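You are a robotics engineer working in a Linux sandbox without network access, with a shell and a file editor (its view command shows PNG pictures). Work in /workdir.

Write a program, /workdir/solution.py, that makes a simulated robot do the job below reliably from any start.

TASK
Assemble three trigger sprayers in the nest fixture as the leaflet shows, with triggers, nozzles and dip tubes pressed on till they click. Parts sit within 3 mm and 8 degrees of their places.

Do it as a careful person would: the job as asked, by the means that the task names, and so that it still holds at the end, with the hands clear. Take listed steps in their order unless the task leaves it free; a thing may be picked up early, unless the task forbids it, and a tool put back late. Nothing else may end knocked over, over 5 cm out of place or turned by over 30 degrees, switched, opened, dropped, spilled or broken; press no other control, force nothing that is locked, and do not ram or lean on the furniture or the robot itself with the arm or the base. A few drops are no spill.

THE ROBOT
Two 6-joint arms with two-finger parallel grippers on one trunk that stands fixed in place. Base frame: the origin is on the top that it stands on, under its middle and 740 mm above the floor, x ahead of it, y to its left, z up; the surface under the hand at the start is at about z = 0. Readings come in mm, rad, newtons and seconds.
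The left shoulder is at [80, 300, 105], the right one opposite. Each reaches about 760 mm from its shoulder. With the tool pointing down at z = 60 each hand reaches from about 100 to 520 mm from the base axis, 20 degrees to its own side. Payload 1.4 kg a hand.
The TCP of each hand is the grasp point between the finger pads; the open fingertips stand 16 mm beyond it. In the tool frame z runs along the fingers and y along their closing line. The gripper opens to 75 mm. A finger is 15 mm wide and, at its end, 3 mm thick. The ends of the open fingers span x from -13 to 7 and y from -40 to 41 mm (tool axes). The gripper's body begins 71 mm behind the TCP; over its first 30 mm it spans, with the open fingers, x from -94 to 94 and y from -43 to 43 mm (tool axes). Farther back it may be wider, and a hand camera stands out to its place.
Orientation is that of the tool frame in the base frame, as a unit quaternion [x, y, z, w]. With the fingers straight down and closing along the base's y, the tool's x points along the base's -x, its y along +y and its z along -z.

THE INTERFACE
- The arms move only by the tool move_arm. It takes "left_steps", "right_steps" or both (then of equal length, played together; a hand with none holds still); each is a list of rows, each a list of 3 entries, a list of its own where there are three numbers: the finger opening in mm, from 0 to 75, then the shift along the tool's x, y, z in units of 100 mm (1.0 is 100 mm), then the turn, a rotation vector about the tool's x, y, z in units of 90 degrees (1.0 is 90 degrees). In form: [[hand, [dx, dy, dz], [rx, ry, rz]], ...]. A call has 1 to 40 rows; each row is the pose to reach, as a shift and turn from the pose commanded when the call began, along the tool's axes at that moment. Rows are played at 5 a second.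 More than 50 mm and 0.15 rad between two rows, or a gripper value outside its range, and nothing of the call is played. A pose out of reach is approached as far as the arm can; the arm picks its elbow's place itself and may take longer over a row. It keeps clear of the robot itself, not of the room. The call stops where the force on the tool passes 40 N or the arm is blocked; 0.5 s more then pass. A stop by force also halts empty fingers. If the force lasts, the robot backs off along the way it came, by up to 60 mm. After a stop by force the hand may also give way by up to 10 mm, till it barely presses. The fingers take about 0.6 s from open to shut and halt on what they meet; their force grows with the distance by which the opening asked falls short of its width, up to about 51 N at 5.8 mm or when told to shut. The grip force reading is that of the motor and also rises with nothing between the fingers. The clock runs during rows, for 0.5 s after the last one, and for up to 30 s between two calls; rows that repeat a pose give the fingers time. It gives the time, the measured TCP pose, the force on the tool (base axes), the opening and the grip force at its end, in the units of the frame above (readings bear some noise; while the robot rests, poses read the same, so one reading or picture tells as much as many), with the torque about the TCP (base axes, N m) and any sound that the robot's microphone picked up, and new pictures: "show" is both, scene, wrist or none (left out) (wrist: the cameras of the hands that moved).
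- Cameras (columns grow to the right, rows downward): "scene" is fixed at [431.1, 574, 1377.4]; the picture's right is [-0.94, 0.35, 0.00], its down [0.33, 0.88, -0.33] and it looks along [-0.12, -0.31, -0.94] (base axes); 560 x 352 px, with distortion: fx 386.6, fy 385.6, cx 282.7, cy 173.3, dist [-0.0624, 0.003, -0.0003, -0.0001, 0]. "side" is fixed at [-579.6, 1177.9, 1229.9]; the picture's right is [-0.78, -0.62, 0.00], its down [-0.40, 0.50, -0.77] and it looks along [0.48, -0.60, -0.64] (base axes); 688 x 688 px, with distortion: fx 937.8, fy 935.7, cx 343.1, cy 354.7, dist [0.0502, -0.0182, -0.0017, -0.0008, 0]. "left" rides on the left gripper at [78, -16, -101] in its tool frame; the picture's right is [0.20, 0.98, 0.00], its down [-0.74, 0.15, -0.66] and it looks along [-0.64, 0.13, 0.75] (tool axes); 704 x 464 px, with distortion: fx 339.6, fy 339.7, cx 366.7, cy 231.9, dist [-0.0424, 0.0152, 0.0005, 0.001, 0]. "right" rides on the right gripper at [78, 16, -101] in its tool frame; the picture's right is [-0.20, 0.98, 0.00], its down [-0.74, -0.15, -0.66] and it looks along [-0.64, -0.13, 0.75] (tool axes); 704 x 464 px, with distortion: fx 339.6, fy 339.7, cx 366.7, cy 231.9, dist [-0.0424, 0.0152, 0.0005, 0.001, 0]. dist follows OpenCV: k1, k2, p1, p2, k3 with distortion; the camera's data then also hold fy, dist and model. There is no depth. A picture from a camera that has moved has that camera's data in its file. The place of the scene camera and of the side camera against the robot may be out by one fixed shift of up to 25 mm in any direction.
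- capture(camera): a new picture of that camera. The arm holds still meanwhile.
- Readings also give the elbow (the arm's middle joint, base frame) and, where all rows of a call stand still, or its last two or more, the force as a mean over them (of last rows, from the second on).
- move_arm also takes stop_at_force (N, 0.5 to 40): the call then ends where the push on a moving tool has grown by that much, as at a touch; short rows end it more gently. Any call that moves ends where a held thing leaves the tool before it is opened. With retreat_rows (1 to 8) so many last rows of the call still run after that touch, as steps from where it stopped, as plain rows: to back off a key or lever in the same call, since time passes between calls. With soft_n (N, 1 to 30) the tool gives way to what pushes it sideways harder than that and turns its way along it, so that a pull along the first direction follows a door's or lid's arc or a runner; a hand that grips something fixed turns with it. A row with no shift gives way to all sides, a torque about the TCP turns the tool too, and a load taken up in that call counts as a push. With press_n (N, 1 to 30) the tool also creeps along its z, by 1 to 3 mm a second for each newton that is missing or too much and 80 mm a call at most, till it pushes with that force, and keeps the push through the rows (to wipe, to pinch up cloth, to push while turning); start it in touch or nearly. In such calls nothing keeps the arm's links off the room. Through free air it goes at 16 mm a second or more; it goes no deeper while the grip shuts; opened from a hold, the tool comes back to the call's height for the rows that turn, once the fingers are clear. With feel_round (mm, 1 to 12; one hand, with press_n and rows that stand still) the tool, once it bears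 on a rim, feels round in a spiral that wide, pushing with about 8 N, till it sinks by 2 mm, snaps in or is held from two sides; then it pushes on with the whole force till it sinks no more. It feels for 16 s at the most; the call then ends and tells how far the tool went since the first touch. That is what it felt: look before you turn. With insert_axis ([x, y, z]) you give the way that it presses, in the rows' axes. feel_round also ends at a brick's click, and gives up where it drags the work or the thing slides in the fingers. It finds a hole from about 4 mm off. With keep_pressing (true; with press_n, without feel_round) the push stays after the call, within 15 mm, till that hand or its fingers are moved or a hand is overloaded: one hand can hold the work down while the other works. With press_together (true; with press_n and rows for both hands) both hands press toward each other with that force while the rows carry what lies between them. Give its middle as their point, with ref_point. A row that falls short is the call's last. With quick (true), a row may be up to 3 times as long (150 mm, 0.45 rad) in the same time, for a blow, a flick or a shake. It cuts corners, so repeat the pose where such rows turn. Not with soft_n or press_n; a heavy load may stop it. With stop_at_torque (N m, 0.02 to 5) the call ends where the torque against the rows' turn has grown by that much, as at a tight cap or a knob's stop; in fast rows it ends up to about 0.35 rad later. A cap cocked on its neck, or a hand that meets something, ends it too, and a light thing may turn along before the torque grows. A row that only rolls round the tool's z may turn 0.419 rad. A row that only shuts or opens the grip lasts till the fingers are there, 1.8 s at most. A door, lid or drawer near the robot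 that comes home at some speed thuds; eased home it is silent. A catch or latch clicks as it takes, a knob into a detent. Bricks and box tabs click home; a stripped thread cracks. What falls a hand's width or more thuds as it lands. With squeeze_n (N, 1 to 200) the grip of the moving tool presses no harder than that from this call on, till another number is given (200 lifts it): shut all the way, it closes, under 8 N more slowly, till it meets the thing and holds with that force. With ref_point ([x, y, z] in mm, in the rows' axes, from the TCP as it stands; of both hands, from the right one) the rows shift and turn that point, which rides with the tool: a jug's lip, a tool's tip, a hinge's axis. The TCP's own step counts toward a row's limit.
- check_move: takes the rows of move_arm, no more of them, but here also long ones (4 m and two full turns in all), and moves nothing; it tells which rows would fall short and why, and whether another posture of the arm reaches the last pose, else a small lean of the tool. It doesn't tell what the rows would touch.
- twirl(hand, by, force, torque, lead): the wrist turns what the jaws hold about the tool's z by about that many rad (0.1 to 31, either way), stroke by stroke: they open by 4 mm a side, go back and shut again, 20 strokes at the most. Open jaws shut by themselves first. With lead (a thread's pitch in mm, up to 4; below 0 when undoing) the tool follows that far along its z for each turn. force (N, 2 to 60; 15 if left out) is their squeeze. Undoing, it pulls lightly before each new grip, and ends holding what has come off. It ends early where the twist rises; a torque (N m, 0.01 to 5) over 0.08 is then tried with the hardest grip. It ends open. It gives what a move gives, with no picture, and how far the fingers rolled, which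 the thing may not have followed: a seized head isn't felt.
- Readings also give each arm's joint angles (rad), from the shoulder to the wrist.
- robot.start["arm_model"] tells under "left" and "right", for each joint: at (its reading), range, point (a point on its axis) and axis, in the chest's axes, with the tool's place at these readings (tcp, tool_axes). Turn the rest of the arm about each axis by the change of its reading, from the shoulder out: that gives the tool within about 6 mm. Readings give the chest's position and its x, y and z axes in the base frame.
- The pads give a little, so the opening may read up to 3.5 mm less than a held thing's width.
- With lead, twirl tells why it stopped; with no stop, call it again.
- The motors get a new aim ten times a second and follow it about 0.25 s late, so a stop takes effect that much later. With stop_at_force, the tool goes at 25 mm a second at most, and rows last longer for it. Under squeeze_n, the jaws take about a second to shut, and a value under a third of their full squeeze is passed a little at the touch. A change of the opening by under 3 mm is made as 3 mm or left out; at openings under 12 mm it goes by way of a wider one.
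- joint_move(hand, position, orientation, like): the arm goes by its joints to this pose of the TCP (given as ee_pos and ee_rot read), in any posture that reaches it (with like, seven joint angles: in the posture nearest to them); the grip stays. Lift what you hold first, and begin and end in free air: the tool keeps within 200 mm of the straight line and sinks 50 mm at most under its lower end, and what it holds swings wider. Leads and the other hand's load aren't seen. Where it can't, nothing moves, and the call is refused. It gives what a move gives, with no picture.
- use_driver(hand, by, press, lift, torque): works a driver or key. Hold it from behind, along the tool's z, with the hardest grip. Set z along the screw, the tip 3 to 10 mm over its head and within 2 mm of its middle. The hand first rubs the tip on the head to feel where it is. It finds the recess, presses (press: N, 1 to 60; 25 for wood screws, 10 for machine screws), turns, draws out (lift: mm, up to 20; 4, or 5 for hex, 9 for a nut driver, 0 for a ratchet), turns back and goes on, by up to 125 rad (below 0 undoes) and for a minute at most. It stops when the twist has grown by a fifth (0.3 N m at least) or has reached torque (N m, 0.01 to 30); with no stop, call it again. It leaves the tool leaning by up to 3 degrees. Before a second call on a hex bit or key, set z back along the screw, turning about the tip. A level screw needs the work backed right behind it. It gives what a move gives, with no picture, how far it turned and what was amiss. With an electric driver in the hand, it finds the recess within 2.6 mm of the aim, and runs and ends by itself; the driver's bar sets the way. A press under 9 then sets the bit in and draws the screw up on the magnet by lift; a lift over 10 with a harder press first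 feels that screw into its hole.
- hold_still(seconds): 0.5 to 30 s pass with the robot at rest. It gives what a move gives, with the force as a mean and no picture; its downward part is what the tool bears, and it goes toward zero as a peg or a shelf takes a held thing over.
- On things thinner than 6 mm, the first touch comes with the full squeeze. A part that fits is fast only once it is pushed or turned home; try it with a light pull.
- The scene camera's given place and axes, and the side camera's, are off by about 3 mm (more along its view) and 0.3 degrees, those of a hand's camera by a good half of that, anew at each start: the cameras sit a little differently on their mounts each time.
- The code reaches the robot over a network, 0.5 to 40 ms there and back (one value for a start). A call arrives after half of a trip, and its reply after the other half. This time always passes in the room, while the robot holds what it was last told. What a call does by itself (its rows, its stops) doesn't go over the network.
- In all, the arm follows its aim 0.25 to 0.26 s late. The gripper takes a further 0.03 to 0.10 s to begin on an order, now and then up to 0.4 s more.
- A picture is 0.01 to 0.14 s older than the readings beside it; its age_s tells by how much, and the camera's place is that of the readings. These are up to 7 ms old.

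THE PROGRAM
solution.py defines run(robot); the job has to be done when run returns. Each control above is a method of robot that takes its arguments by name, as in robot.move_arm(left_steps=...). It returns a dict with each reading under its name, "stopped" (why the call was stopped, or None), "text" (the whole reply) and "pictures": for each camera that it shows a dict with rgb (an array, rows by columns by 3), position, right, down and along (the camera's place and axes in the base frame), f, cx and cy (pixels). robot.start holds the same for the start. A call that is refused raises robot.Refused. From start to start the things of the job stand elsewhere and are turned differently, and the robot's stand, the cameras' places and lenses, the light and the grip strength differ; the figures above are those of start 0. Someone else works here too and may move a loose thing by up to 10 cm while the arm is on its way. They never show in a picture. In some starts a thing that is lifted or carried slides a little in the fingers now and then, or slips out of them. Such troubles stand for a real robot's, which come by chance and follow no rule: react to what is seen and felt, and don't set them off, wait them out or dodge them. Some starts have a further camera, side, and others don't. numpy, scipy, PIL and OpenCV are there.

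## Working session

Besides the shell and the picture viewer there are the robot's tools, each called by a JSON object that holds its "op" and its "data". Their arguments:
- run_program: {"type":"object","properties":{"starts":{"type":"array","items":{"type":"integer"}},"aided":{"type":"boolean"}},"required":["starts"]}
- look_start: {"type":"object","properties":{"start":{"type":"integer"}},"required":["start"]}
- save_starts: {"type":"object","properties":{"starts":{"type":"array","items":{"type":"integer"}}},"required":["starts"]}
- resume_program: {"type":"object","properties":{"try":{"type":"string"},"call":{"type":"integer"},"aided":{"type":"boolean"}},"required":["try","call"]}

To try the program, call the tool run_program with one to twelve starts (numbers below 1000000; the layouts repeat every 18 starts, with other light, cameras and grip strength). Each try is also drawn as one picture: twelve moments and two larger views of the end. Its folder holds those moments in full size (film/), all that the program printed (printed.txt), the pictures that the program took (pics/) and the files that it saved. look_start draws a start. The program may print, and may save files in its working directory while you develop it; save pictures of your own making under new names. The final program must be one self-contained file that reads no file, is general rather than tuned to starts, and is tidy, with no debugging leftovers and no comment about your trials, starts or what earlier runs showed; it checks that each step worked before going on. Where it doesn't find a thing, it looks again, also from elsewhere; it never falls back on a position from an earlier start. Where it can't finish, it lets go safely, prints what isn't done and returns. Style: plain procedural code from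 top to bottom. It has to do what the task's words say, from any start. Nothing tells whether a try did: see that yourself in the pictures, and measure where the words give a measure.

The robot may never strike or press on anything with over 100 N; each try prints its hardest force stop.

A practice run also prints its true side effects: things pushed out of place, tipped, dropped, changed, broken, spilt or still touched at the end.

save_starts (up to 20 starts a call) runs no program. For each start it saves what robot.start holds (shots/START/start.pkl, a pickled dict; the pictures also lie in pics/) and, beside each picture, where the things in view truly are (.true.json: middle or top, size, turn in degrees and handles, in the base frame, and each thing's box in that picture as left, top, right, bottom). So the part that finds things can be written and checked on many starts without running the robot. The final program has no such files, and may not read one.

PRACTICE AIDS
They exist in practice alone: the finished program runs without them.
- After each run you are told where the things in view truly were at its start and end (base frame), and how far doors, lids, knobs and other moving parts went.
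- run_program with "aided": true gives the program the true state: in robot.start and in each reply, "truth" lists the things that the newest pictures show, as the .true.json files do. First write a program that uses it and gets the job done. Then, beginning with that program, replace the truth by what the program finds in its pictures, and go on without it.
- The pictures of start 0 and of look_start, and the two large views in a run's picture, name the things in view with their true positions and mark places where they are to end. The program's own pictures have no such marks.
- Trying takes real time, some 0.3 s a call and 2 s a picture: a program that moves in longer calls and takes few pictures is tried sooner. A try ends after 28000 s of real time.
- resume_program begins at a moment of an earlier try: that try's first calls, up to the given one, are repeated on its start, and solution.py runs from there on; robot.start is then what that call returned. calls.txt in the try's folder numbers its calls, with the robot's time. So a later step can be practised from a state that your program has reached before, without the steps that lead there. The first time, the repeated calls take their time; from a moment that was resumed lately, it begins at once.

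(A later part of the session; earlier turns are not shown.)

```bash
cd /workdir && wc -l src/*.py && cat src/g_parts.py src/h_survey.py
```

```text
    91 src/a_geom.py
   205 src/b_models.py
   256 src/c_arm.py
   358 src/d_see.py
   162 src/e_space.py
    73 src/f_find.py
   291 src/g_parts.py
   110 src/h_survey.py
   227 src/i_plan.py
   434 src/j_act.py
   105 src/k_run.py
  2312 total


# ---------------------------------------------------------------- finding the parts

def resting(kind, *turns):
    """Poses of a part on the floor with its middle over the origin, from (pitch, roll) pairs."""
    form = SHAPES[kind]
    poses = np.array([turn(Y, pitch * DEG) @ turn(X, roll * DEG) for pitch, roll in turns])
    poses = poses @ shift(*-form.middle)
    return shift(z=-apply(poses, form.corners)[..., Z].min(1)) @ poses


RESTS = {"body": resting("body", (0, 0), (-27.3, 0), (2.2, 90), (2.2, -90), (90, 0), (-90, 0)),
         "tube": resting("tube", (-2.6, 0), (0, 0)),
         "trigger": resting("trigger", (-33.5, 0), (0, 90), (0, -90), (15.5, 180), (0, 0), (90, 0)),
         "nozzle": resting("nozzle", (0, 0), (90, 0), (0, 180)),
         "piston": resting("piston", (0, 0), (90, 0))}
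LEANS = {kind: resting(kind, *[(pitch, roll) for pitch in range(-75, 76, 15) for roll in rolls])
         for kind, rolls in (("body", range(0, 360, 45)), ("trigger", range(0, 360, 30)),
                             ("nozzle", (0, 45, 135, 180)), ("piston", (0,)), ("tube", (0,)))}


def own_colour(kind):
    return "violet" if kind in VIOLET else "light"


def unlike_fixture(view, kind, known):
    """Where on the fixture a light part stands out: over the dark pockets, or by its hue."""
    whole, nests, bolts = ([Record(pose=thing.pose, shape=Record(solids=thing.shape.solids[a:b]))
                            for thing in known if thing.kind == "fixture"]
                           for a, b in ((0, None), (1, -4), (-4, None)))
    whole, dark = (cv2.erode(silhouette(view, solids).astype(np.uint8), None, iterations=4) > 0
                   for solids in (whole, nests))
    bare = whole & view.clear & ~silhouette(view, bolts + [t for t in known if t.kind in RESTS], 4)
    hues = view.colours["yellow"][bare & (view.colours["light"] > 128)]
    if not len(hues):
        return bare
    hue = view.colours["yellow"] - np.median(hues)
    return bare & (dark | (hue < -25 if kind == "body" else hue > 20))


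def evidence(view, kind, known):
    """For each pixel: above 0 where it speaks for a new part of this kind, below where against."""
    known = [thing for thing in known if in_sight(view, thing)]
    colour = view.colours[own_colour(kind)] / np.float32(255)
    if kind in VIOLET:
        alike = silhouette(view, [t for t in known if t.kind in (*VIOLET, "leaflet")], 2)
    else:
        alike = silhouette(view, [t for t in known if t.kind not in (*VIOLET, *TRAYS)], 2)
        alike &= ~unlike_fixture(view, kind, known)
        plain = np.maximum(view.colours["solid"] / np.float32(255) - view.colours["violet"] / 128, 0)
        colour = np.maximum(colour, 0.8 * plain * ~silhouette(view, known, 2))
    signs = 2 * colour - 1
    return np.where(alike, np.minimum(signs, 0.1), signs).astype(np.float32)


def unhidden(view, points, known):
    shown = np.ones(len(points), bool)
    for thing in known:
        if in_sight(view, thing):
            shown &= ~hidden(thing, view.pose[:3, 3], points, 0)
    return shown


def clearest_views(views, place, known, count):
    """The views that show a place best, and from different sides."""
    points = place + 10 * BALL * [1, 1, 0.4]
    weights = np.array([view_weight(view, points).mean() for view in views])
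    for k in np.flatnonzero(weights):
        weights[k] = (view_weight(views[k], points) * unhidden(views[k], points, known)).mean()
    sides = unit(np.array([view.pose[:3, 3] for view in views]) - place)
    chosen = []
    while len(chosen) < count and weights.max() > 0.08:
        k = weights.argmax()
        chosen.append(views[k])
        weights = weights * np.minimum(1, 0.6 + length(sides - sides[k])) * (np.arange(len(views)) != k)
    return chosen


def likely_places(job, views, signs, kind, fresh):
    """Places where the pictures agree on something of the part's colour, best first."""
    points = table_grid(3)
    height, size = {"body": (22, 7), "tube": (13, 2), "piston": (9, 1)}.get(kind, (8, 2))
    points[..., Z] = job.floor[cells_of(points)]
    possible = (job.table[cells_of(points)] & (points[..., Z] < 56)).ravel()
    points[..., Z] += np.where((points[..., Z] < 2) & (kind == "tube"), 5, height)
    flat = points.reshape(-1, 3)
    marks = [value_at(signs[id(view.rgb)] * view.clear, pixels(view, flat)) for view in views]
    some = np.flatnonzero((np.max(marks[-fresh:], 0) > 0.3) & possible)
    total, weight = np.zeros((2, len(flat)))
    for view, mark in zip(views, marks):
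        share = view_weight(view, flat[some]) ** 2
        share[share > 0] *= unhidden(view, flat[some][share > 0], job.furniture + job.parts)
        total[some] += share * (mark[some] + 0.3)
        weight[some] += share
    votes = cv2.GaussianBlur((total / (weight + 0.08)).clip(0).reshape(points.shape[:2]), (0, 0),
                             size / 2)
    places = []
    while votes.max() > 0.3 and len(places) < 12:
        places.append(flat[votes.argmax()])
        votes[length((points - places[-1])[..., :2]) < 12 + 3 * size] = 0
    return places


def edge_layers(view, signs, low, high):
    """Part of a picture as edge strengths in eight directions, and its colour's evidence."""
    size = tuple((high - low).tolist())

    def cut(image):
        return cv2.warpAffine(image, np.array([[1.0, 0, -low[0]], [0, 1, -low[1]]]), size)

    gx, gy = cut(view.gx).astype(np.float32), cut(view.gy).astype(np.float32)
    rises = [length(gx * np.cos(a) + gy * np.sin(a)) for a in np.arange(8) * np.pi / 8]
    layers = []
    for k in range(8):
        power = np.maximum(rises[k] - 1.5 * rises[k - 4] - view.grain, 0)
        layers.append(power / (power + 8 * view.grain))
    return np.array([cv2.GaussianBlur(cv2.dilate(layer, None), (0, 0), 1)
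                     for layer in [*layers, cut(signs)]]), cut


def guesses(job, views, signs, kind, place, rests):
    """For each turn and rest, the pose near a place that best matches the pictures; best first."""
    form = SHAPES[kind]
    yaws = turn(Z, np.arange(0, 360, 4 if kind == "tube" else 10) * DEG)
    poses = (yaws[:, None] @ rests).reshape(-1, 4, 4)
    poses = shift(*place[:2], job.floor[cells_of(place)]) @ poses
    x, y, step = {"body": (22, 22, 2.2), "tube": (54, 3.6, 1.8),
                  "trigger": (18, 18, 1.8)}.get(kind, (9.6, 9.6, 1.2))
    moves = apply(yaws.repeat(len(rests), 0),
                  np.mgrid[-x:x + 1:step, -y:y + 1:step, 0:1].reshape(3, -1).T)
    lower = cv2.erode(job.floor, None, iterations=5)
    level, upper = (heights[cells_of(place + moves)].astype(float)
                    for heights in (lower, cv2.dilate(lower, None, iterations=7)))
    if np.any(upper > level + 1):
        moves, level = np.hstack([moves, moves]), np.hstack([level, upper])
    moves[..., Z] = level - job.floor[cells_of(place)] + 8 * (level == 6) * (kind == "tube")
    order = np.random.default_rng(0).permutation(len(form.points))
    scores = np.zeros(moves.shape[:2])
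    for view in views:
        toward = unit((inv(poses) @ view.pose)[:, :3, 3] - form.middle)
        a, b = toward @ form.n1[order].T, toward @ form.n2[order].T
        shows = (a * b < 0) | (form.sharp[order] & (np.minimum(a, b) > 0.12))
        index = order[np.argsort(~shows, 1, kind="stable")[:, :70]]
        spots = pixels(view, apply(poses, form.points[index]))
        ahead = pixels(view, apply(poses, (form.points + form.along)[index])) - spots
        layer = np.rint(np.arctan2(ahead[..., 0], -ahead[..., 1]) * 8 / np.pi).astype(int) % 8
        middles = apply(poses, [form.middle])
        slides = np.rint(pixels(view, middles + moves) - pixels(view, middles)).astype(int)
        spots = np.rint(spots).astype(int)
        low = spots.min((0, 1)) + slides.min((0, 1))
        high = spots.max((0, 1)) + slides.max((0, 1)) + 1
        layers, cut = edge_layers(view, signs[id(view.rgb)], low, high)
        around = place + 0.5 * form.radius * BALL * [1, 1, 0]
        front = [t for t in job.furniture + job.parts if t.kind in (*RESTS, "body tray", "fixture")
                 and hidden(t, view.pose[:3, 3], around, 0).any()]
        clear = cut((view.clear & ~silhouette(view, front)).astype(np.uint8))
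        layers = np.where(clear, layers[:8] + 0.25 * layers[8], 0.25).astype(np.float32)
        stride = [1, high[0] - low[0]]
        cells = (layer * clear.size + (spots - low) @ stride).astype(np.int32)
        weight = 0.2 + view_weight(view, place + 10 * BALL).mean()
        for k in range(len(poses)):
            scores[k] += weight * layers.take(cells[k, :, None] + slides[k] @ stride).mean(0)
    best = moves[np.arange(len(poses)), scores.argmax(1)]
    return (shift(*best.T) @ poses)[np.argsort(-scores.max(1))]


def difference(kind, A, B):
    """The angle between two poses of a part, as far as its symmetry lets it show."""
    if kind == "nozzle":
        return np.min([angle_between(A, B @ turn(Z, k * np.pi / 2)) for k in range(4)], 0)
    if kind in ("piston", "tube"):
        axis = Z if kind == "piston" else X
        return np.arccos(np.clip((A[..., :3, axis] * B[..., :3, axis]).sum(-1), -1, 1))
    return angle_between(A, B)


def belief(views, part, known, signs=None):
    """How well the pictures bear a part out.

    That is the share of its edges that show, less the shares of wrong colour within it,
    of its own colour round it, and of edges within it that it doesn't have.
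    """
    others = [thing for thing in known if thing is not part]
    tally, whole, seen = np.zeros(4), np.full(4, 1e-6), False
    for found in all_edges(views, [part], others, 1.5):
        view, nearest = found.view, np.abs(found.offsets).min(1)
        seen |= value_at(view.clear, pixels(view, apply(part.pose, part.shape.points)))
        inside = silhouette(view, [part]).astype(np.uint8)
        wider = cv2.dilate(inside, None, iterations=2)
        rim = (cv2.dilate(inside, None, iterations=5) > wider) & view.clear
        rows, columns = np.nonzero(wider)
        far = length((inv(view.pose) @ part.pose @ shift(*part.shape.middle))[:3, 3])
        points = apply(view.pose, rays(view, np.column_stack([columns, rows])) * far)
        shown = unhidden(view, points, others) & view.clear[rows, columns]
        spots = rows[shown], columns[shown]
        core = cv2.erode(inside, None)[spots] > 0
        lacking = view.colours["violet" if part.kind in VIOLET else "solid"][spots] < 100
        lacking |= (view.colours["violet"][spots] > 128) & (part.kind not in VIOLET)
        lacking &= (view.colours["light"][spots] < 128) | (part.kind != "nozzle")
        drawn = np.zeros_like(inside)
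        drawn[tuple(np.rint(found.spots[nearest < 2]).astype(int).T[::-1])] = 1
        stray = core & (cv2.dilate(drawn, None, iterations=2)[spots] == 0) & (part.kind != "tube")
        energy = length(view.gx[spots]) ** 2 + length(view.gy[spots]) ** 2
        own = signs[id(view.rgb)] if signs else evidence(view, part.kind, others)
        tally += (found.span @ (nearest < 0.9), lacking[core].sum(), (own[rim] > 0.3).sum(),
                  energy[stray].sum())
        whole += found.span.sum(), core.sum(), rim.sum(), energy.sum()
    return tally / (whole + [4, 0, 0, 0]) @ [min(1, np.mean(seen) / 0.6), -1, -1, -1]


def fit_part(views, kind, pose, known, level, signs=None):
    """Refine a guess, either freely or keeping its height and tilt, and judge the result."""
    part = new_thing(kind, pose, 4, 0.15)
    if level:
        part.firm = np.diag(np.array([6, 6, 0.3, 0.003, 0.003, 0.2]) ** -2.0)
    loose = [Record(**{**vars(view), "home": view.pose, "firm": view.firm / 6}) for view in views]
    adjust(loose, [part], (6 if kind in VIOLET else 3.5, 3.5, 2.5, 2), known)
    part.level, part.belief = level, belief(loose, part, known, signs) + 0.05 * level
    return part


def possible(job, part):
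    """Whether the part lies on something, and not in it."""
    points = apply(part.pose, part.shape.points)
    above = points[:, Z] - job.floor[cells_of(points)]
    depths = np.max([np.full(len(points), -9.0)] + [
        depth_in(planes, apply(inv(other.pose), points)) for other in job.parts if other is not part
        for planes in other.shape.planes], 0)
    return (min(above.min(), -depths.max()) < 2.5 and np.percentile(above, 6) > -2.5
            and np.mean(depths > -0.5) < 0.2)


def identify(job, views, signs, kind, place):
    """The part of this kind that best explains the pictures at a place, with its belief."""
    known = job.furniture + job.parts
    best = Record(belief=0.0)
    for rests in (RESTS[kind], LEANS[kind]):
        poses = guesses(job, views, signs, kind, place, rests)
        for _ in range(4):
            for level in (True, False) if rests is RESTS[kind] and kind != "tube" else (False,):
                part = fit_part(views, kind, poses[0], known, level, signs)
                if part.belief > best.belief and possible(job, part):
                    best = part
            if best.belief > 0.75 and best.pose[Z, Z] > 0.8:
                return best
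            alike = length(poses[:, Z, :3] - poses[0, Z, :3]) < 0.1
            poses = poses[(difference(kind, poses, poses[0]) > 25 * DEG)
                          & ~(alike & (kind == "nozzle") & (abs(poses[0, Z, Z]) > 0.9))]
        if not 0.12 < best.belief < 0.6:
            break
    return best


def missing(job, kind):
    return 3 - sum(part.kind == kind for part in job.parts)


def find_racked_tubes(job, views):
    for rack in [thing for thing in job.furniture if thing.kind == "rack"]:
        for y in (-48, 0, 48):
            known, hub = job.furniture + job.parts, apply(rack.pose, [(50, y, 20)])[0]
            near = clearest_views(views, hub, known, 3)
            tube = fit_part(near, "tube", rack.pose @ shift(63.3, y, 20), known, True)
            note("racked", 0, 0, (inv(rack.pose) @ tube.pose)[X, 3], tube.belief)
            if tube.belief > 0.4 and missing(job, "tube") and possible(job, tube):
                job.parts.append(tube)


def find_parts(job, views, kind, fresh=0):
    """Add the unknown parts of a kind that show in the views, or in the last fresh ones."""
    tried, doubtful = [], []
    if kind == "tube" and missing(job, kind):
        find_racked_tubes(job, views)
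    while missing(job, kind):
        known = job.furniture + job.parts
        signs = {id(view.rgb): evidence(view, kind, known) for view in views}
        for place in likely_places(job, views, signs, kind, fresh):
            near = clearest_views(views, place, known, 3)
            if near and all(length(place - other) > 8 for other in tried):
                tried.append(place)
                doubtful.append(identify(job, near, signs, kind, place))
                doubtful[-1].belief -= 0.08 * (len(near) == 1)
                note("candidate", kind, place, len(near), doubtful[-1].belief)
                if doubtful[-1].belief > 0.55:
                    break
        doubtful = sorted((part for part in doubtful if part.belief > 0.36 and possible(job, part)),
                          key=lambda part: part.belief)
        if not doubtful:
            return
        job.parts.append(doubtful.pop())


# ---------------------------------------------------------------- looking round

SWEEP = ([(swing, 260, 135, 0, 0, 75) for swing in (50, 20, -10, -35, -60)]
         + [(swing, 270, 150, 8, roll, opening) for swing, roll, opening in
            ((-55, -50, 45), (-30, 50, 45), (-15, -70, 15), (10, 70, 15), (35, -50, 30))])
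OUTLOOKS = [(swing, out, up, lean, roll) for swing in range(-90, 131, 20)
            for out, up, lean in ((150, 130, -20), (190, 135, -25), (200, 160, 0), (280, 110, -12),
                                  (330, 135, 3), (400, 115, 5), (470, 125, 18), (520, 120, 28))
            for roll in (-100, -50, 0, 50, 100)]
FURNITURE = ("leaflet", "parts tray", "fixture", "rack", "body tray")


def look(job, arm):
    set_fingers(job, arm, arm.opening, 1, show="wrist")
    return new_view(arm, job.reply["pictures"][arm.name])


def search_area(job, place, size):
    """Points over the table, each with a wish to see it that fades with its distance from place."""
    points = table_grid(20).reshape(-1, 3)
    points[:, Z] = job.floor[cells_of(points)] + 8.0
    shoulder = np.hypot(points[:, X] - 60, np.abs(points[:, Y]) - 300)
    points = points[(points[:, Z] < 64) & (shoulder < 680) & (shoulder > 70)]
    return Record(points=points, wish=1 / (1 + (length(points - place) / size) ** 4))


def mark_seen(job, area, view):
    weight = view_weight(view, area.points) * unhidden(view, area.points, job.furniture + job.parts)
    area.wish *= 1 - np.clip(1.6 * weight, 0, 0.85)


def look_further(job, area):
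    """Take the picture that shows most of what is still to be seen."""
    maps = np.maximum(obstacles(job), 80)
    options = []
    for arm in job.arms:
        q = np.array([posture(arm, *outlook) for outlook in OUTLOOKS])
        q = q[leeway(arm, q) > 0.08]
        for goal in q[headroom(maps, arm, q, 75)[:, -1] > 5]:
            view = Record(**{**vars(arm.sample), "pose": hand_at(arm, goal) @ arm.mount})
            shown = np.clip(1.6 * view_weight(view, area.points), 0, 0.85)
            way = np.abs(goal - arm.q) @ LEVERS + 600 * arm.parked
            options.append((shown @ area.wish / (3000 + way), arm, goal, shown))
    _, arm, goal, shown = max(options, key=lambda option: option[0])
    area.wish *= 1 - 0.4 * shown
    travel(job, arm, goal, 75)
    view = look(job, arm)
    mark_seen(job, area, view)
    return view


def take_stock(job, views, fresh):
    """Find what isn't known yet, and calibrate the arms on all that is."""
    count = len(job.furniture)
    for kind in FURNITURE:
        if all(thing.kind != kind for thing in job.furniture):
            job.furniture += filter(None, [find_furniture(views, job.furniture, kind)])
    fixed = [thing for thing in job.furniture if thing.kind in FURNITURE[1:]]
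    scopes = (14, 9, 6, 3.5, 2.5, 2) if len(job.furniture) > count else (6, 3.5, 2)
    adjust(views, fixed + job.parts, scopes, job.furniture, job.arms)
    if len(job.furniture) > count:
        leaflet = [thing for thing in job.furniture if thing.kind == "leaflet"]
        adjust(views, leaflet, (14, 8, 5), job.furniture, steady=True)
    job.floor, job.table = height_map(job.furniture), table_top(views)
    for kind in RESTS:
        find_parts(job, views, kind, fresh)
    adjust(views, fixed + job.parts, (3.5, 2.5, 2), job.furniture, job.arms)
    job.floor = height_map(job.furniture)


def survey(job):
    """Sweep both cameras over the table, then look further until everything is found."""
    for arm in job.arms:
        follow(job, arm, [posture(arm, 0, 260, 150, 5), posture(arm, *PARKED)], rest=0)
        arm.parked = True
    views = []
    for arm in job.arms:
        own = []
        for *outlook, opening in SWEEP:
            travel(job, arm, posture(arm, *outlook), opening)
            own.append(look(job, arm))
        fit_mount(arm, own[::2])
        rough_calibration(arm, own)
        arm.sample = own[0]
        views += own
    take_stock(job, views, len(views))
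    area = search_area(job, (250, 150, 0), 520)
    for view in views:
        mark_seen(job, area, view)
    for _ in range(6):
        note("stock", [t.kind for t in job.furniture], [missing(job, kind) for kind in RESTS])
        if len(job.furniture) > len(FURNITURE) and not any(missing(job, kind) for kind in RESTS):
            break
        views += [look_further(job, area) for _ in range(4)]
        take_stock(job, views, 4)


def search(job, kind, place, views=()):
    """Look for the missing parts of a kind, near the given place first."""
    views, area = list(views), search_area(job, place, 130)
    for view in views:
        mark_seen(job, area, view)
    for _ in range(20):
        if views:
            find_parts(job, views, kind, 1)
        if not missing(job, kind):
            return
        views.append(look_further(job, area))
```

```bash
cd /workdir && cat src/j_act.py src/k_run.py
```

```text
# ---------------------------------------------------------------- close looks

STEPS = np.kron(np.eye(6), [[1], [-1]])     # both ways along each axis, then about each
SLIDES = np.outer([3, -2.5, 6], STEPS[4])
OVER = shift(z=20) @ turn(X, np.pi)         # turns a piston end for end
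TUMBLES = (shift(z=8) @ np.vstack([turn(Y, np.array([90, 180, 270]) * DEG),     # of a nozzle
                                   turn(X, np.array([90, 270]) * DEG)]) @ shift(z=-8))
POCKET_PLAY = np.array([1.4, 1.4, 0, 0, 0, 2 * DEG])


def stirred(pose, frame, steps):
    """The pose as moved by each step, which is given along and about the frame's axes."""
    return frame @ nudge(np.eye(4), steps) @ inv(frame) @ pose


def refine(job, views, thing, start, sigmas, steps=(), frame=None, by_colour=False):
    """The thing as fitted about a start, or about a step from it if that fits badly.

    The sigmas say how freely it may move along and about the axes of the frame.
    """
    rigid = [Record(**{**vars(view), "firm": view.firm * 1e4}) for view in views]
    load = views[0].arm.load
    if load:
        load.pose = views[0].pose @ inv(views[0].arm.mount) @ load.held
    others = [t for t in [*job.furniture, *job.parts, load] if t and t is not thing]
    frame = shift(*start[:3, 3]) if frame is None else frame
    slack = gap(stirred(start, frame, np.diag(sigmas)), start)
    best = Record(share=-1)
    for step in [np.zeros(6), *steps]:
        trial = new_thing(thing.kind, stirred(start, frame, step))
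        trial.firm, trial.by_colour = np.linalg.inv(slack.T @ slack), by_colour
        adjust(rigid, [trial], (7, 5, 3.5, 2.5, 2), others, steady=True)
        share, count = edge_share(views, trial, others)
        trial.share = share * count / (count + 3)
        if trial.share > best.share + 0.03 + 0.025 * length(step):
            best = trial
        if best.share > 0.55:
            break
    note("refine", thing.kind, best.share, count, gap(best.pose, start) / spread(1, DEG))
    job.debug.append((views[-1], best, others))
    return best


def true_up(job, view, place):
    """Correct the view and the arm's model by where the furniture next to a place shows."""
    arm = view.arm
    marks = [thing for thing in job.furniture if thing.kind in FURNITURE[1:]]
    far = [length(apply(mark.pose, mark.shape.points) - place).min() for mark in marks]
    if min(far) < 70:
        mark = marks[np.argmin(far)]
        fitted = refine(job, [view], mark, mark.pose, spread(1.2, 0.004), 2.5 * STEPS[:6])
        if fitted.share > 0.4:
            error = mark.pose @ inv(fitted.pose)
            arm.base, view.pose = error @ arm.base, error @ view.pose


def forget(job, part, views=()):
    """Strike a part off, so that it will be looked for round where it was."""
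    job.parts = [other for other in job.parts if other is not part]
    job.clues.append((part.kind, apply(part.pose, [part.shape.middle])[0] * [1, 1, 0], views))
    note("FORGET", *job.clues[-1][:2])


def wrong_way_round(view, piston):
    """Whether the piston's near end lacks the dark dot that it should have, or the reverse."""
    facing = unit((inv(piston.pose) @ view.pose)[:3, 3] - piston.shape.middle)[Z]
    middles = np.mgrid[-3:3.1:0.5, -3:3.1:0.5, 0:1].reshape(3, -1, 1).transpose(1, 2, 0)
    grey = view.rgb.astype(np.float32).mean(2)
    dot, rim = (cv2.remap(grey, pixels(view, apply(piston.pose, middles + ring(
        0, 0, 20 * (facing > 0), radius, count=12))).astype(np.float32), None, cv2.INTER_LINEAR)
                for radius in (0.8, 3.1))
    darkest = (dot.mean(1) / (np.percentile(rim, 10, axis=1) + 1)).min()
    note("dot", facing, darkest)
    return darkest > 0.85 if facing > 0.4 else darkest < 0.75 and facing < -0.3


def confirm(job, views, part):
    """Bring a loose part's pose up to date, or forget it if it is no longer there."""
    loose = (1.5, 1.5, 0.1, 0.004, 0.004, 0.1) if part.level else (2, 2, 3, 0.08, 0.08, 0.1)
    steps = 2.5 * STEPS[:4] if part.level else 3.5 * STEPS[5::-1]
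    others = job.furniture + [other for other in job.parts if other is not part]
    fitted = refine(job, views, part, part.pose, loose, steps,
                    by_colour=part.kind in VIOLET or job.floor[cells_of(part.pose[:3, 3])] == 0)
    fitted.belief = belief(views, fitted, others)
    note("belief", fitted.belief)
    for pose in fitted.pose @ TUMBLES if part.kind == "nozzle" and fitted.belief < 0.7 else ():
        rival = refine(job, views, part, pose, np.add(loose, 0.3 * STEPS[4]), by_colour=True)
        rival.belief = belief(views, rival, others) - 0.05
        if rival.belief > fitted.belief:
            note("FLIPPED", rival.belief)
            fitted = rival
    if fitted.belief < 0.33:
        forget(job, part, views)
        return False
    part.pose = fitted.pose
    if part.kind == "piston" and wrong_way_round(views[-1], part):
        note("FLIPPED")
        part.pose = part.pose @ OVER
    return True


def check_load(job, view, fresh=False):
    """See how the part sits in the fingers.

    One picture tells no depth: a part that was just taken is fitted across the line of
    sight, and later on by how it would slide and tilt under its weight.
    """
    load, tool = view.arm.load, view.pose @ inv(view.arm.mount)
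    pads = tool @ shift(z=TIP - 3)
    way = np.cross((pads - view.pose)[:3, 3], tool[:3, Y]) if fresh else np.array([0, 0, -1])
    frame = pads @ turn(Y, np.arctan2(way @ tool[:3, X], way @ tool[:3, Z]))
    fitted = refine(job, [view], load, tool @ load.taken, (0.15, 0.3, 1.0, 0.015, 0.02, 0.015),
                    2 * STEPS[4:6] if fresh else SLIDES, frame)
    note("held", load.kind, fitted.share, gap(inv(tool) @ fitted.pose, load.taken) / spread(1, DEG))
    if fitted.share > 0.35:
        load.held = inv(tool) @ fitted.pose
        load.taken = load.held if fresh else load.taken


def check_body(job, view, nest):
    """Bring a body's place in its pocket up to date, with what sits on it. It gives the fit."""
    body, home = seated(job, "body", nest), seat_pose(job, "body", nest)
    fitted = refine(job, [view], body, home, (0.8, 0.8, 0.1, 0.002, 0.002, 0.015), 2 * STEPS[:4])
    if fitted.share > 0.3:
        body.pose = nudge(home, np.clip(gap(fitted.pose, home), -POCKET_PLAY, POCKET_PLAY))
        for part in job.parts:
            if part.nest == nest and part is not body:
                part.pose = seat_pose(job, part.kind, nest)
    return fitted


def viewpoint(job, arm, tool, rise):
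    """Joint angles near a hand pose but higher up, from which the camera looks down on it."""
    place = apply(tool, [(0, 0, TIP - 3)])[0]
    outward = unit((place - [60, 300 * arm.side, 0]) * [1, 1, 0])
    steps = np.array([(pull, less, lean) for pull in (-25, 0, 25, 50, 90)
                      for less in (-25, 0, 15, 30, 50) for lean in (-35, -20, -10, 0, 10, 20, 35)])
    pull, less, lean = steps.T[..., None]
    poses = nudge(tool, np.hstack([(rise - less) * unit([0, 0, 1] - tool[:3, Z]) - pull * outward,
                                   lean * DEG * np.cross(outward, [0, 0, 1])]))
    q, cameras = reach(arm, poses), poses @ arm.mount
    spots = project(arm.sample, apply(inv(cameras), [place])[:, 0]) / arm.sample.size
    slack = leeway(arm, q)
    room = headroom(obstacles(job), arm, q, 75)[:, 2]
    return q[np.argmin(np.abs(steps) @ [0.4, 1, 1] + 30 * np.maximum(8 - room, 0)
                       + 2000 * length(spots - spots.clip(0.13, (0.87, 0.68)))
                       + 300 * np.maximum(0.75 - unit(cameras[:, :3, 3] - place)[:, Z], 0)
                       + 1e5 * np.maximum(0.04 - slack, 0))]


# ---------------------------------------------------------------- handling

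FLEX = 0.16                     # mm by which each newton lifts the hand, unseen by the readings
PROBES = [(0, 0), (0.6, 0), (1.6, 0), (-1.2, 0), (0, 1.3), (0, -1.3)]


def holding(job, arm):
    """Whether the load is still between the fingers. If it has gone, it is to be looked for."""
    if arm.load and job.reply["stopped"]:
        set_fingers(job, arm, 0, 4)
    if arm.load and arm.width < arm.load.width - 5.5:
        arm.load.pose = hand_now(arm) @ arm.load.held
        forget(job, arm.load)
        arm.load = None
    return bool(arm.load)


def let_go(job, arm):
    """Open the fingers and leave the load where it is."""
    part, arm.load = arm.load, None
    part.pose = hand_now(arm) @ part.held
    job.parts.append(part)
    set_fingers(job, arm, part.width + PLAY)


def back_off(job, arm, far):
    now = hand_now(arm)
    for share in (1, 0.7, 0.4):
        goal = moved(now, share * far * way_out(now))
        if leeway(arm, reach(arm, goal)) > -0.05:
            return glide(job, arm, goal, 10, 0)
    return False


def shut(job, arm, tool, width):
    """Shut the fingers gently, holding a pose. False unless they meet something of that width."""
    aim = read_joints(arm, stretch(arm, tool), arm.way)
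    for arm.opening, rows in ((width + 6.5, 1), (width + 3.2, 1), (0, 3)):
        play(job, arm, [aim] * rows)
    return -4.5 < arm.width - width < 2.5


def grasp(job, arm, part):
    """From just above its grip, close in on the part by sight and shut the fingers on it."""
    tilt = 0.004 if part.level else 0.03
    fitted = refine(job, [look(job, arm)], part, part.pose, (0.5, 0.5, 0.5, tilt, tilt, 0.04),
                    2 * STEPS[:4])
    tool, meant = fitted.pose @ part.grip, inv(part.grip)
    if fitted.share > 0.35 and glide(job, arm, tool, CREEP) and shut(job, arm, tool, part.width):
        off = 0.5 * gap(inv(hand_now(arm)) @ fitted.pose, meant)
        note("grip", part.kind, off / spread(1, DEG), arm.width, part.width, arm.force)
        part.held = part.taken = nudge(meant, off * [1, 0, 1, 0, 1, 0])
        arm.load, job.parts = part, [other for other in job.parts if other is not part]
        check_load(job, look(job, arm), True)
    else:
        note("no grip", fitted.share, arm.width, part.width)
        set_fingers(job, arm, max(arm.opening, part.width + PLAY))


def widest_opening(job, arm, part, tool):
    """How far there is room to open the fingers round the part."""
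    openings = np.minimum(part.width + PLAY + np.array([-3, 0, 5, 10, 15]), 75)
    q = np.array([stretch(arm, tool)] * 4)
    room = headroom(obstacles(job, part), arm, q, openings[1:])[range(4), [1, 2, 2, 2]]
    elbows = elbow_room(arm, links(arm, q - arm.error[:6]), openings[1:])
    return openings[np.cumprod((room > 0.6) & (elbows > 12)).sum()]


def pick(job, plan):
    """Take the part as planned. False if it has to be planned anew."""
    arm, part = plan.arm, plan.part
    part.pose, part.grip, part.width = part.pose @ plan.alike, plan.grip, plan.width
    planned = part.pose @ part.grip
    set_error(arm, arm.error)
    views = []
    for swivel in (0,) if part.level else (-arm.side * np.sign(stretch(arm, planned)[5]), 0):
        travel(job, arm, viewpoint(job, arm, nudge(planned, swivel * STEPS[10]), 75), 75)
        views.append(look(job, arm))
        true_up(job, views[-1], part.pose[:3, 3])
    if not confirm(job, views, part):
        arm.failures.append((planned, 2))
        return False
    tool = part.pose @ part.grip
    if np.hypot(length(gap(tool, planned)[:3]) / 4, angle_between(tool, planned) / 0.1) > 1:
        return False
    near = (travel(job, arm, stretch(arm, moved(tool, 28 * way_out(tool))),
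                   widest_opening(job, arm, part, tool))
            and arrive(job, arm, moved(tool, 6 * way_out(tool)), 3))
    if near:
        grasp(job, arm, part)
    if not arm.load:
        arm.failures.append((tool, 5 if near else 25))
        note("FAILED PICK", near)
    back_off(job, arm, 28)
    return holding(job, arm)


def set_down(job, arm, put):
    """Put the load down on the table. If the hand doesn't get there, it keeps the load."""
    part = arm.load
    if travel(job, arm, stretch(arm, shift(z=25) @ put.tool)) and holding(job, arm):
        check_load(job, look(job, arm))
        lowest = apply(put.tool @ part.held, part.shape.corners)[:, Z].min()
        feed(job, arm, shift(z=max(0.5 - lowest, -0.5)) @ put.tool, np.array([0, 0, -1]), 7, 0)
        if holding(job, arm):
            let_go(job, arm)
            middles = apply(np.array([part.pose, put.part]), [part.shape.middle])[:, 0]
            part.pose, part.level = moved(put.part, (middles[0] - middles[1]) * [1, 1, 0]), True
        back_off(job, arm, 28)
    arm.failures.append((put.tool, 25 if arm.load else 2))


def put_aside(job, arm):
    """Set the load down wherever that is easiest, if need be tilted as it is."""
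    part, puts, maps = arm.load, PUTS[arm.load.kind], obstacles(job)
    as_it_is = hand_now(arm) @ part.held
    corners = apply(as_it_is, part.shape.corners)
    as_it_is = shift(*-corners.mean(0)[:2], -corners[:, Z].min()) @ as_it_is
    places = free_places(job, maps, part.kind) @ np.array([*puts.poses, as_it_is])[:, None]
    tools, ends = shift(z=1) @ places @ part.grip, [*puts.ends, -1]
    costs = hand_costs(maps, arm, tools.reshape(-1, 4, 4), [part.width + PLAY],
                       [np.array([0, 0, 30])]).reshape(tools.shape[:2])
    costs[1:] += 12
    costs[-1] += 20
    for k in np.argsort(costs, None)[:3]:
        i, j = np.unravel_index(k, costs.shape)
        if holding(job, arm) and costs[i, j] < np.inf:
            set_down(job, arm, Record(part=places[ends[i], j], tool=tools[i, j]))
    if holding(job, arm):
        now = hand_now(arm)
        feed(job, arm, shift(z=TIP - now[Z, 3]) @ now, np.array([0, 0, -1]), now[Z, 3] - TIP, 0)
        let_go(job, arm)
        back_off(job, arm, 40)
        forget(job, part)


def shortfall(arm, goal, way):
    """How far the hand truly stands short of a pose."""
    return (gap(goal, hand_now(arm))[:3] - [0, 0, FLEX * max(arm.force[Z], 0)]) @ way


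def feed(job, arm, goal, way, start, end):
    """Step toward a hand pose, from and to so far short of it, till something resists."""
    for short in np.linspace(start, end, int(abs(start - end) / 3.5) + 2):
        if not glide(job, arm, moved(goal, -short * way), CREEP) or arm.force @ way < -7:
            break
        note("in", short, gap(hand_now(arm), goal)[:3], arm.force)


def lean_on(job, arm, way, force):
    """Push harder by so many newtons, bending each soft joint by what that force needs."""
    q = true_joints(arm)
    J = jacobian(arm, q, apply(tool_at(arm, q), [(0, 0, TIP - 3)])[0])
    ahead = J[:3].T @ way / STIFFNESS + np.linalg.solve(J, [0, 0, FLEX * way[Z], 0, 0, 0])
    return play(job, arm, joints_for(arm, arm.aim) + np.outer([1, 2, 3, 3, 3], force * ahead / 3))


def press(job, arm, way):
    """Push harder and harder, then ease off to a light touch. It gives whether it clicked."""
    for _ in range(8):
        if job.clicks > 0 or arm.force @ way < -27 or not lean_on(job, arm, way, 5):
            break
        note("press", arm.force, job.clicks)
    clicked = job.clicks > 0
    for _ in range(3):
        if arm.force @ way < -6 and not job.reply["stopped"]:
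            lean_on(job, arm, way, max(arm.force @ way + 4, -10))
            note("ease", arm.force, job.clicks)
    return clicked


def drive_home(job, arm, goal, way):
    """Press the load on. If the fingers meet the work before it clicks, take it farther back."""
    part = arm.load
    stays = press(job, arm, way) or part.kind != "tube"
    if stays and job.clicks < 1 and holding(job, arm):
        note("REGRIP", shortfall(arm, goal, way))
        before = moved(goal, -shortfall(arm, goal, way) * way)
        goal = moved(before, -2.5 * way - [0, 0, 1.2 * length(way[:2])])
        part.held = part.taken = inv(goal) @ before @ part.held
        set_fingers(job, arm, part.width + PLAY)
        glide(job, arm, goal, CREEP)
        if shut(job, arm, goal, part.width):
            press(job, arm, way)


def choose_seat(job, arm, nests):
    """The nest that suits the load best and the turn to give it there; None if none does."""
    part = arm.load
    costs = seat_costs(job, obstacles(job), arm, part.kind, nests,
                       grip_table([(part.grip, part.width, 0)]))
    i, j, _ = np.unravel_index(costs.argmin(), costs.shape)
    if np.isinf(costs.min()):
        return None
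    return Record(nest=nests[i], alike=SYMMETRY[part.kind][j])


def line_up(job, arm, choice, way):
    """Bring the load before its seat by sight. It gives the hand's pose for seating it, or None."""
    part, entry = arm.load, SEATS[arm.load.kind].entry
    goal = seat_pose(job, part.kind, choice.nest) @ choice.alike @ inv(part.held)
    moving = travel(job, arm, stretch(arm, moved(goal, -(entry + 13) * way)))
    for short in (entry + 6, None):
        if not holding(job, arm):
            return None
        if not moving:
            arm.failures.append((goal, 25))
            return None
        view = look(job, arm)
        check_load(job, view)
        true_up(job, view, goal[:3, 3] * [1, 1, 0.5])
        if part.kind != "body":
            check_body(job, view, choice.nest)
        if length(gap(inv(part.held), part.grip) / spread(3.5, 8 * DEG)) > 1:
            part.grip, part.taken = inv(part.held), part.held
            note("SLID")
            if not choose_seat(job, arm, [choice.nest]):
                return None
        goal = seat_pose(job, part.kind, choice.nest) @ choice.alike @ inv(part.held)
        moving = short and arrive(job, arm, moved(goal, -short * way), 6)
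    return goal


def insert(job, arm, nests):
    """Seat the load and let go of it. If it won't go in, it stays in the hand."""
    part, seat = arm.load, SEATS[arm.load.kind]
    way, choice = job.fixture.pose[:3, :3] @ seat.way, choose_seat(job, arm, nests)
    set_error(arm, arm.error)
    job.clicks = 0
    for probe in PROBES if choice else ():
        goal = line_up(job, arm, choice, way)
        if goal is None:
            return
        across = unit(np.cross(way, goal[:3, :3] @ arm.mount[:3, 3]))
        goal = moved(goal, probe @ np.array([np.cross(across, way), across]))
        feed(job, arm, goal, way, seat.entry + 2.5, seat.spare)
        if seat.guided < shortfall(arm, goal, way) < seat.guided + 2:
            note("WEDGED", shortfall(arm, goal, way))
            lean_on(job, arm, way, 5)
        astray = length(np.cross(gap(hand_now(arm), goal)[:3], way)) > 4.5
        guided = shortfall(arm, goal, way) < seat.guided and not astray
        note("FED", part.kind, probe, shortfall(arm, goal, way), arm.force)
        if guided and seat.clicks:
            drive_home(job, arm, goal, way)
        if holding(job, arm) and (job.clicks > 0 if seat.clicks else guided):
            let_go(job, arm)
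            part.nest, part.level = choice.nest, False
            part.pose = seat_pose(job, part.kind, choice.nest)
        if not arm.load:
            glide(job, arm, moved(hand_now(arm), -5 * way), 6, 0)
            back_off(job, arm, 22)
            return
        note("RETRY")
        glide(job, arm, moved(goal, -(seat.entry + 13 + 5 * guided) * way), 8)
        if guided:
            break
    arm.failures += [(goal, 5)] if choice else []


def check_seated(job, arm, part):
    """Look at a part that was just let go in its seat, and count it loose again if it isn't."""
    set_fingers(job, arm, 60)
    view, body = look(job, arm), seated(job, "body", part.nest)
    true_up(job, view, body.pose[:3, 3])
    snug = check_body(job, view, part.nest)
    free = refine(job, [view], body, body.pose, (1.5, 1.5, 1.5, 0.05, 0.05, 0.05), 4 * STEPS[:5])
    off = length(gap(free.pose, body.pose) / spread(3, 6 * DEG))
    note("body", snug.share, free.share, off)
    if snug.share < 0.3 or (free.share > snug.share + 0.15 and off > 1):
        note("BODY OFF")
        if part is body:
            part.nest, part.pose = None, free.pose
    if part is not body:
        sigmas = [*(0.3 + 1.5 * np.abs(SEATS[part.kind].way)), 0.02, 0.02, 0.03]
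        fitted = refine(job, [view], part, part.pose, sigmas)
        note("result", part.kind, fitted.share, gap(fitted.pose, part.pose) / spread(1, DEG))
        if job.clicks < 1 if SEATS[part.kind].clicks else fitted.share < 0.35:
            forget(job, part, [view])
        elif part.kind == "piston" and wrong_way_round(view, fitted):
            note("UPSIDE DOWN")
            part.nest, part.pose = None, part.pose @ OVER


# ---------------------------------------------------------------- the job

def open_nests(job, kind):
    """The nests that have all the earlier parts and lack this one."""
    stage = list(SEATS).index(kind)
    return [nest for nest in range(3) if sum(part.nest == nest for part in job.parts) == stage]


def on_fixture(job, part):
    x, y, _ = apply(inv(job.fixture.pose) @ part.pose, [part.shape.middle])[0]
    return abs(x) < 50 and abs(y) < 120


def neighbours(job, things, far):
    """The loose parts that lie near the things and weren't moved away before, nearest first."""
    points = np.vstack([apply(thing.pose, thing.shape.points) for thing in things])
    loose = [part for part in job.parts if part.nest is None and not part.cleared]
    gaps = [length(points - apply(part.pose, [part.shape.middle])).min() for part in loose]
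    return [loose[k] for k in np.argsort(gaps) if gaps[k] < far]


def clear_nests(job):
    """A plan for moving away a loose part that the bodies would cover or shut in, if there is one."""
    bodies = height_map([new_thing("body", seat_pose(job, "body", nest)) for nest in range(3)])
    later = Record(**{**vars(job), "floor": np.maximum(job.floor, bodies)})
    bodies = cv2.dilate(bodies, None, iterations=3)
    for part in neighbours(job, [job.fixture], 110):
        plan = plan_removal(job, part)
        covered = bodies[cells_of(apply(part.pose, part.shape.points))].any()
        if (np.inf if covered else plan_removal(later, part).cost) > plan.cost + 10:
            note("MAKE ROOM", part.kind, part.pose[:3, 3], covered)
            return plan
    return None


def next_move(job, loose, nests):
    """A plan for the easiest of the parts or, if none can be had, for making room round them."""
    plan = min((plan_moves(job, part, nests) for part in loose),
               key=lambda plan: plan.cost - 100 * on_fixture(job, plan.part))
    if TRANSFER < plan.take < np.inf and not plan.part.cleared:
        removal = plan_removal(job, plan.part)
        if removal.take + TRANSFER * (not plan.put) + 2 < plan.take:
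            note("MAKE ROOM own", plan.take, removal.take)
            return removal
    for part in neighbours(job, [*loose, job.fixture], 70):
        if np.isinf(plan.cost):
            plan = plan_removal(job, part)
            note("MAKE ROOM", part.kind, part.pose[:3, 3], plan.cost)
    return plan


def carry_out(job, plan):
    arm, part = plan.arm, plan.part
    if not pick(job, plan):
        return
    if plan.put:
        set_down(job, arm, plan.put)
    elif plan.nests:
        insert(job, arm, plan.nests)
    if holding(job, arm):
        note("PUT ASIDE")
        put_aside(job, arm)
        part.cleared = True
    elif part.nest is not None:
        check_seated(job, arm, part)


def assemble(job, kind):
    """Fit a part of this kind in each nest."""
    searched = False
    for _ in range(30):
        while job.clues:
            search(job, *job.clues.pop())
        note("checkpoint", job)
        nests = open_nests(job, kind)
        loose = [part for part in job.parts if part.kind == kind and part.nest is None]
        if not nests or (searched and not loose):
            return
        if not loose:
            searched = True
            search(job, kind, np.array([250, 100, 0]))
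            continue
        plan = (kind == "body" and clear_nests(job)) or next_move(job, loose, nests)
        note("PLAN", plan.part.kind, plan.part.pose[:3, 3], plan.arm.name, plan.cost, bool(plan.put))
        if np.isinf(plan.cost):
            return
        carry_out(job, plan)


def run(robot):
    job = Record(robot=robot, reply=robot.start, clicks=0, clues=[], parts=[], debug=[],
                 furniture=[new_thing("stand", np.eye(4))],
                 arms=[new_arm("left", 1, robot.start), new_arm("right", -1, robot.start)])
    job.floor = height_map(job.furniture)
    survey(job)
    job.fixture = next((thing for thing in job.furniture if thing.kind == "fixture"), None)
    for kind in SEATS if job.fixture else ():
        assemble(job, kind)
    for arm in job.arms:
        park(job, arm)
    for nest in range(3):
        lacking = [kind for kind in SEATS if not seated(job, kind, nest)]
        if lacking:
            print(f"Not done: the sprayer in nest {nest + 1} lacks its {', '.join(lacking)}.")
```

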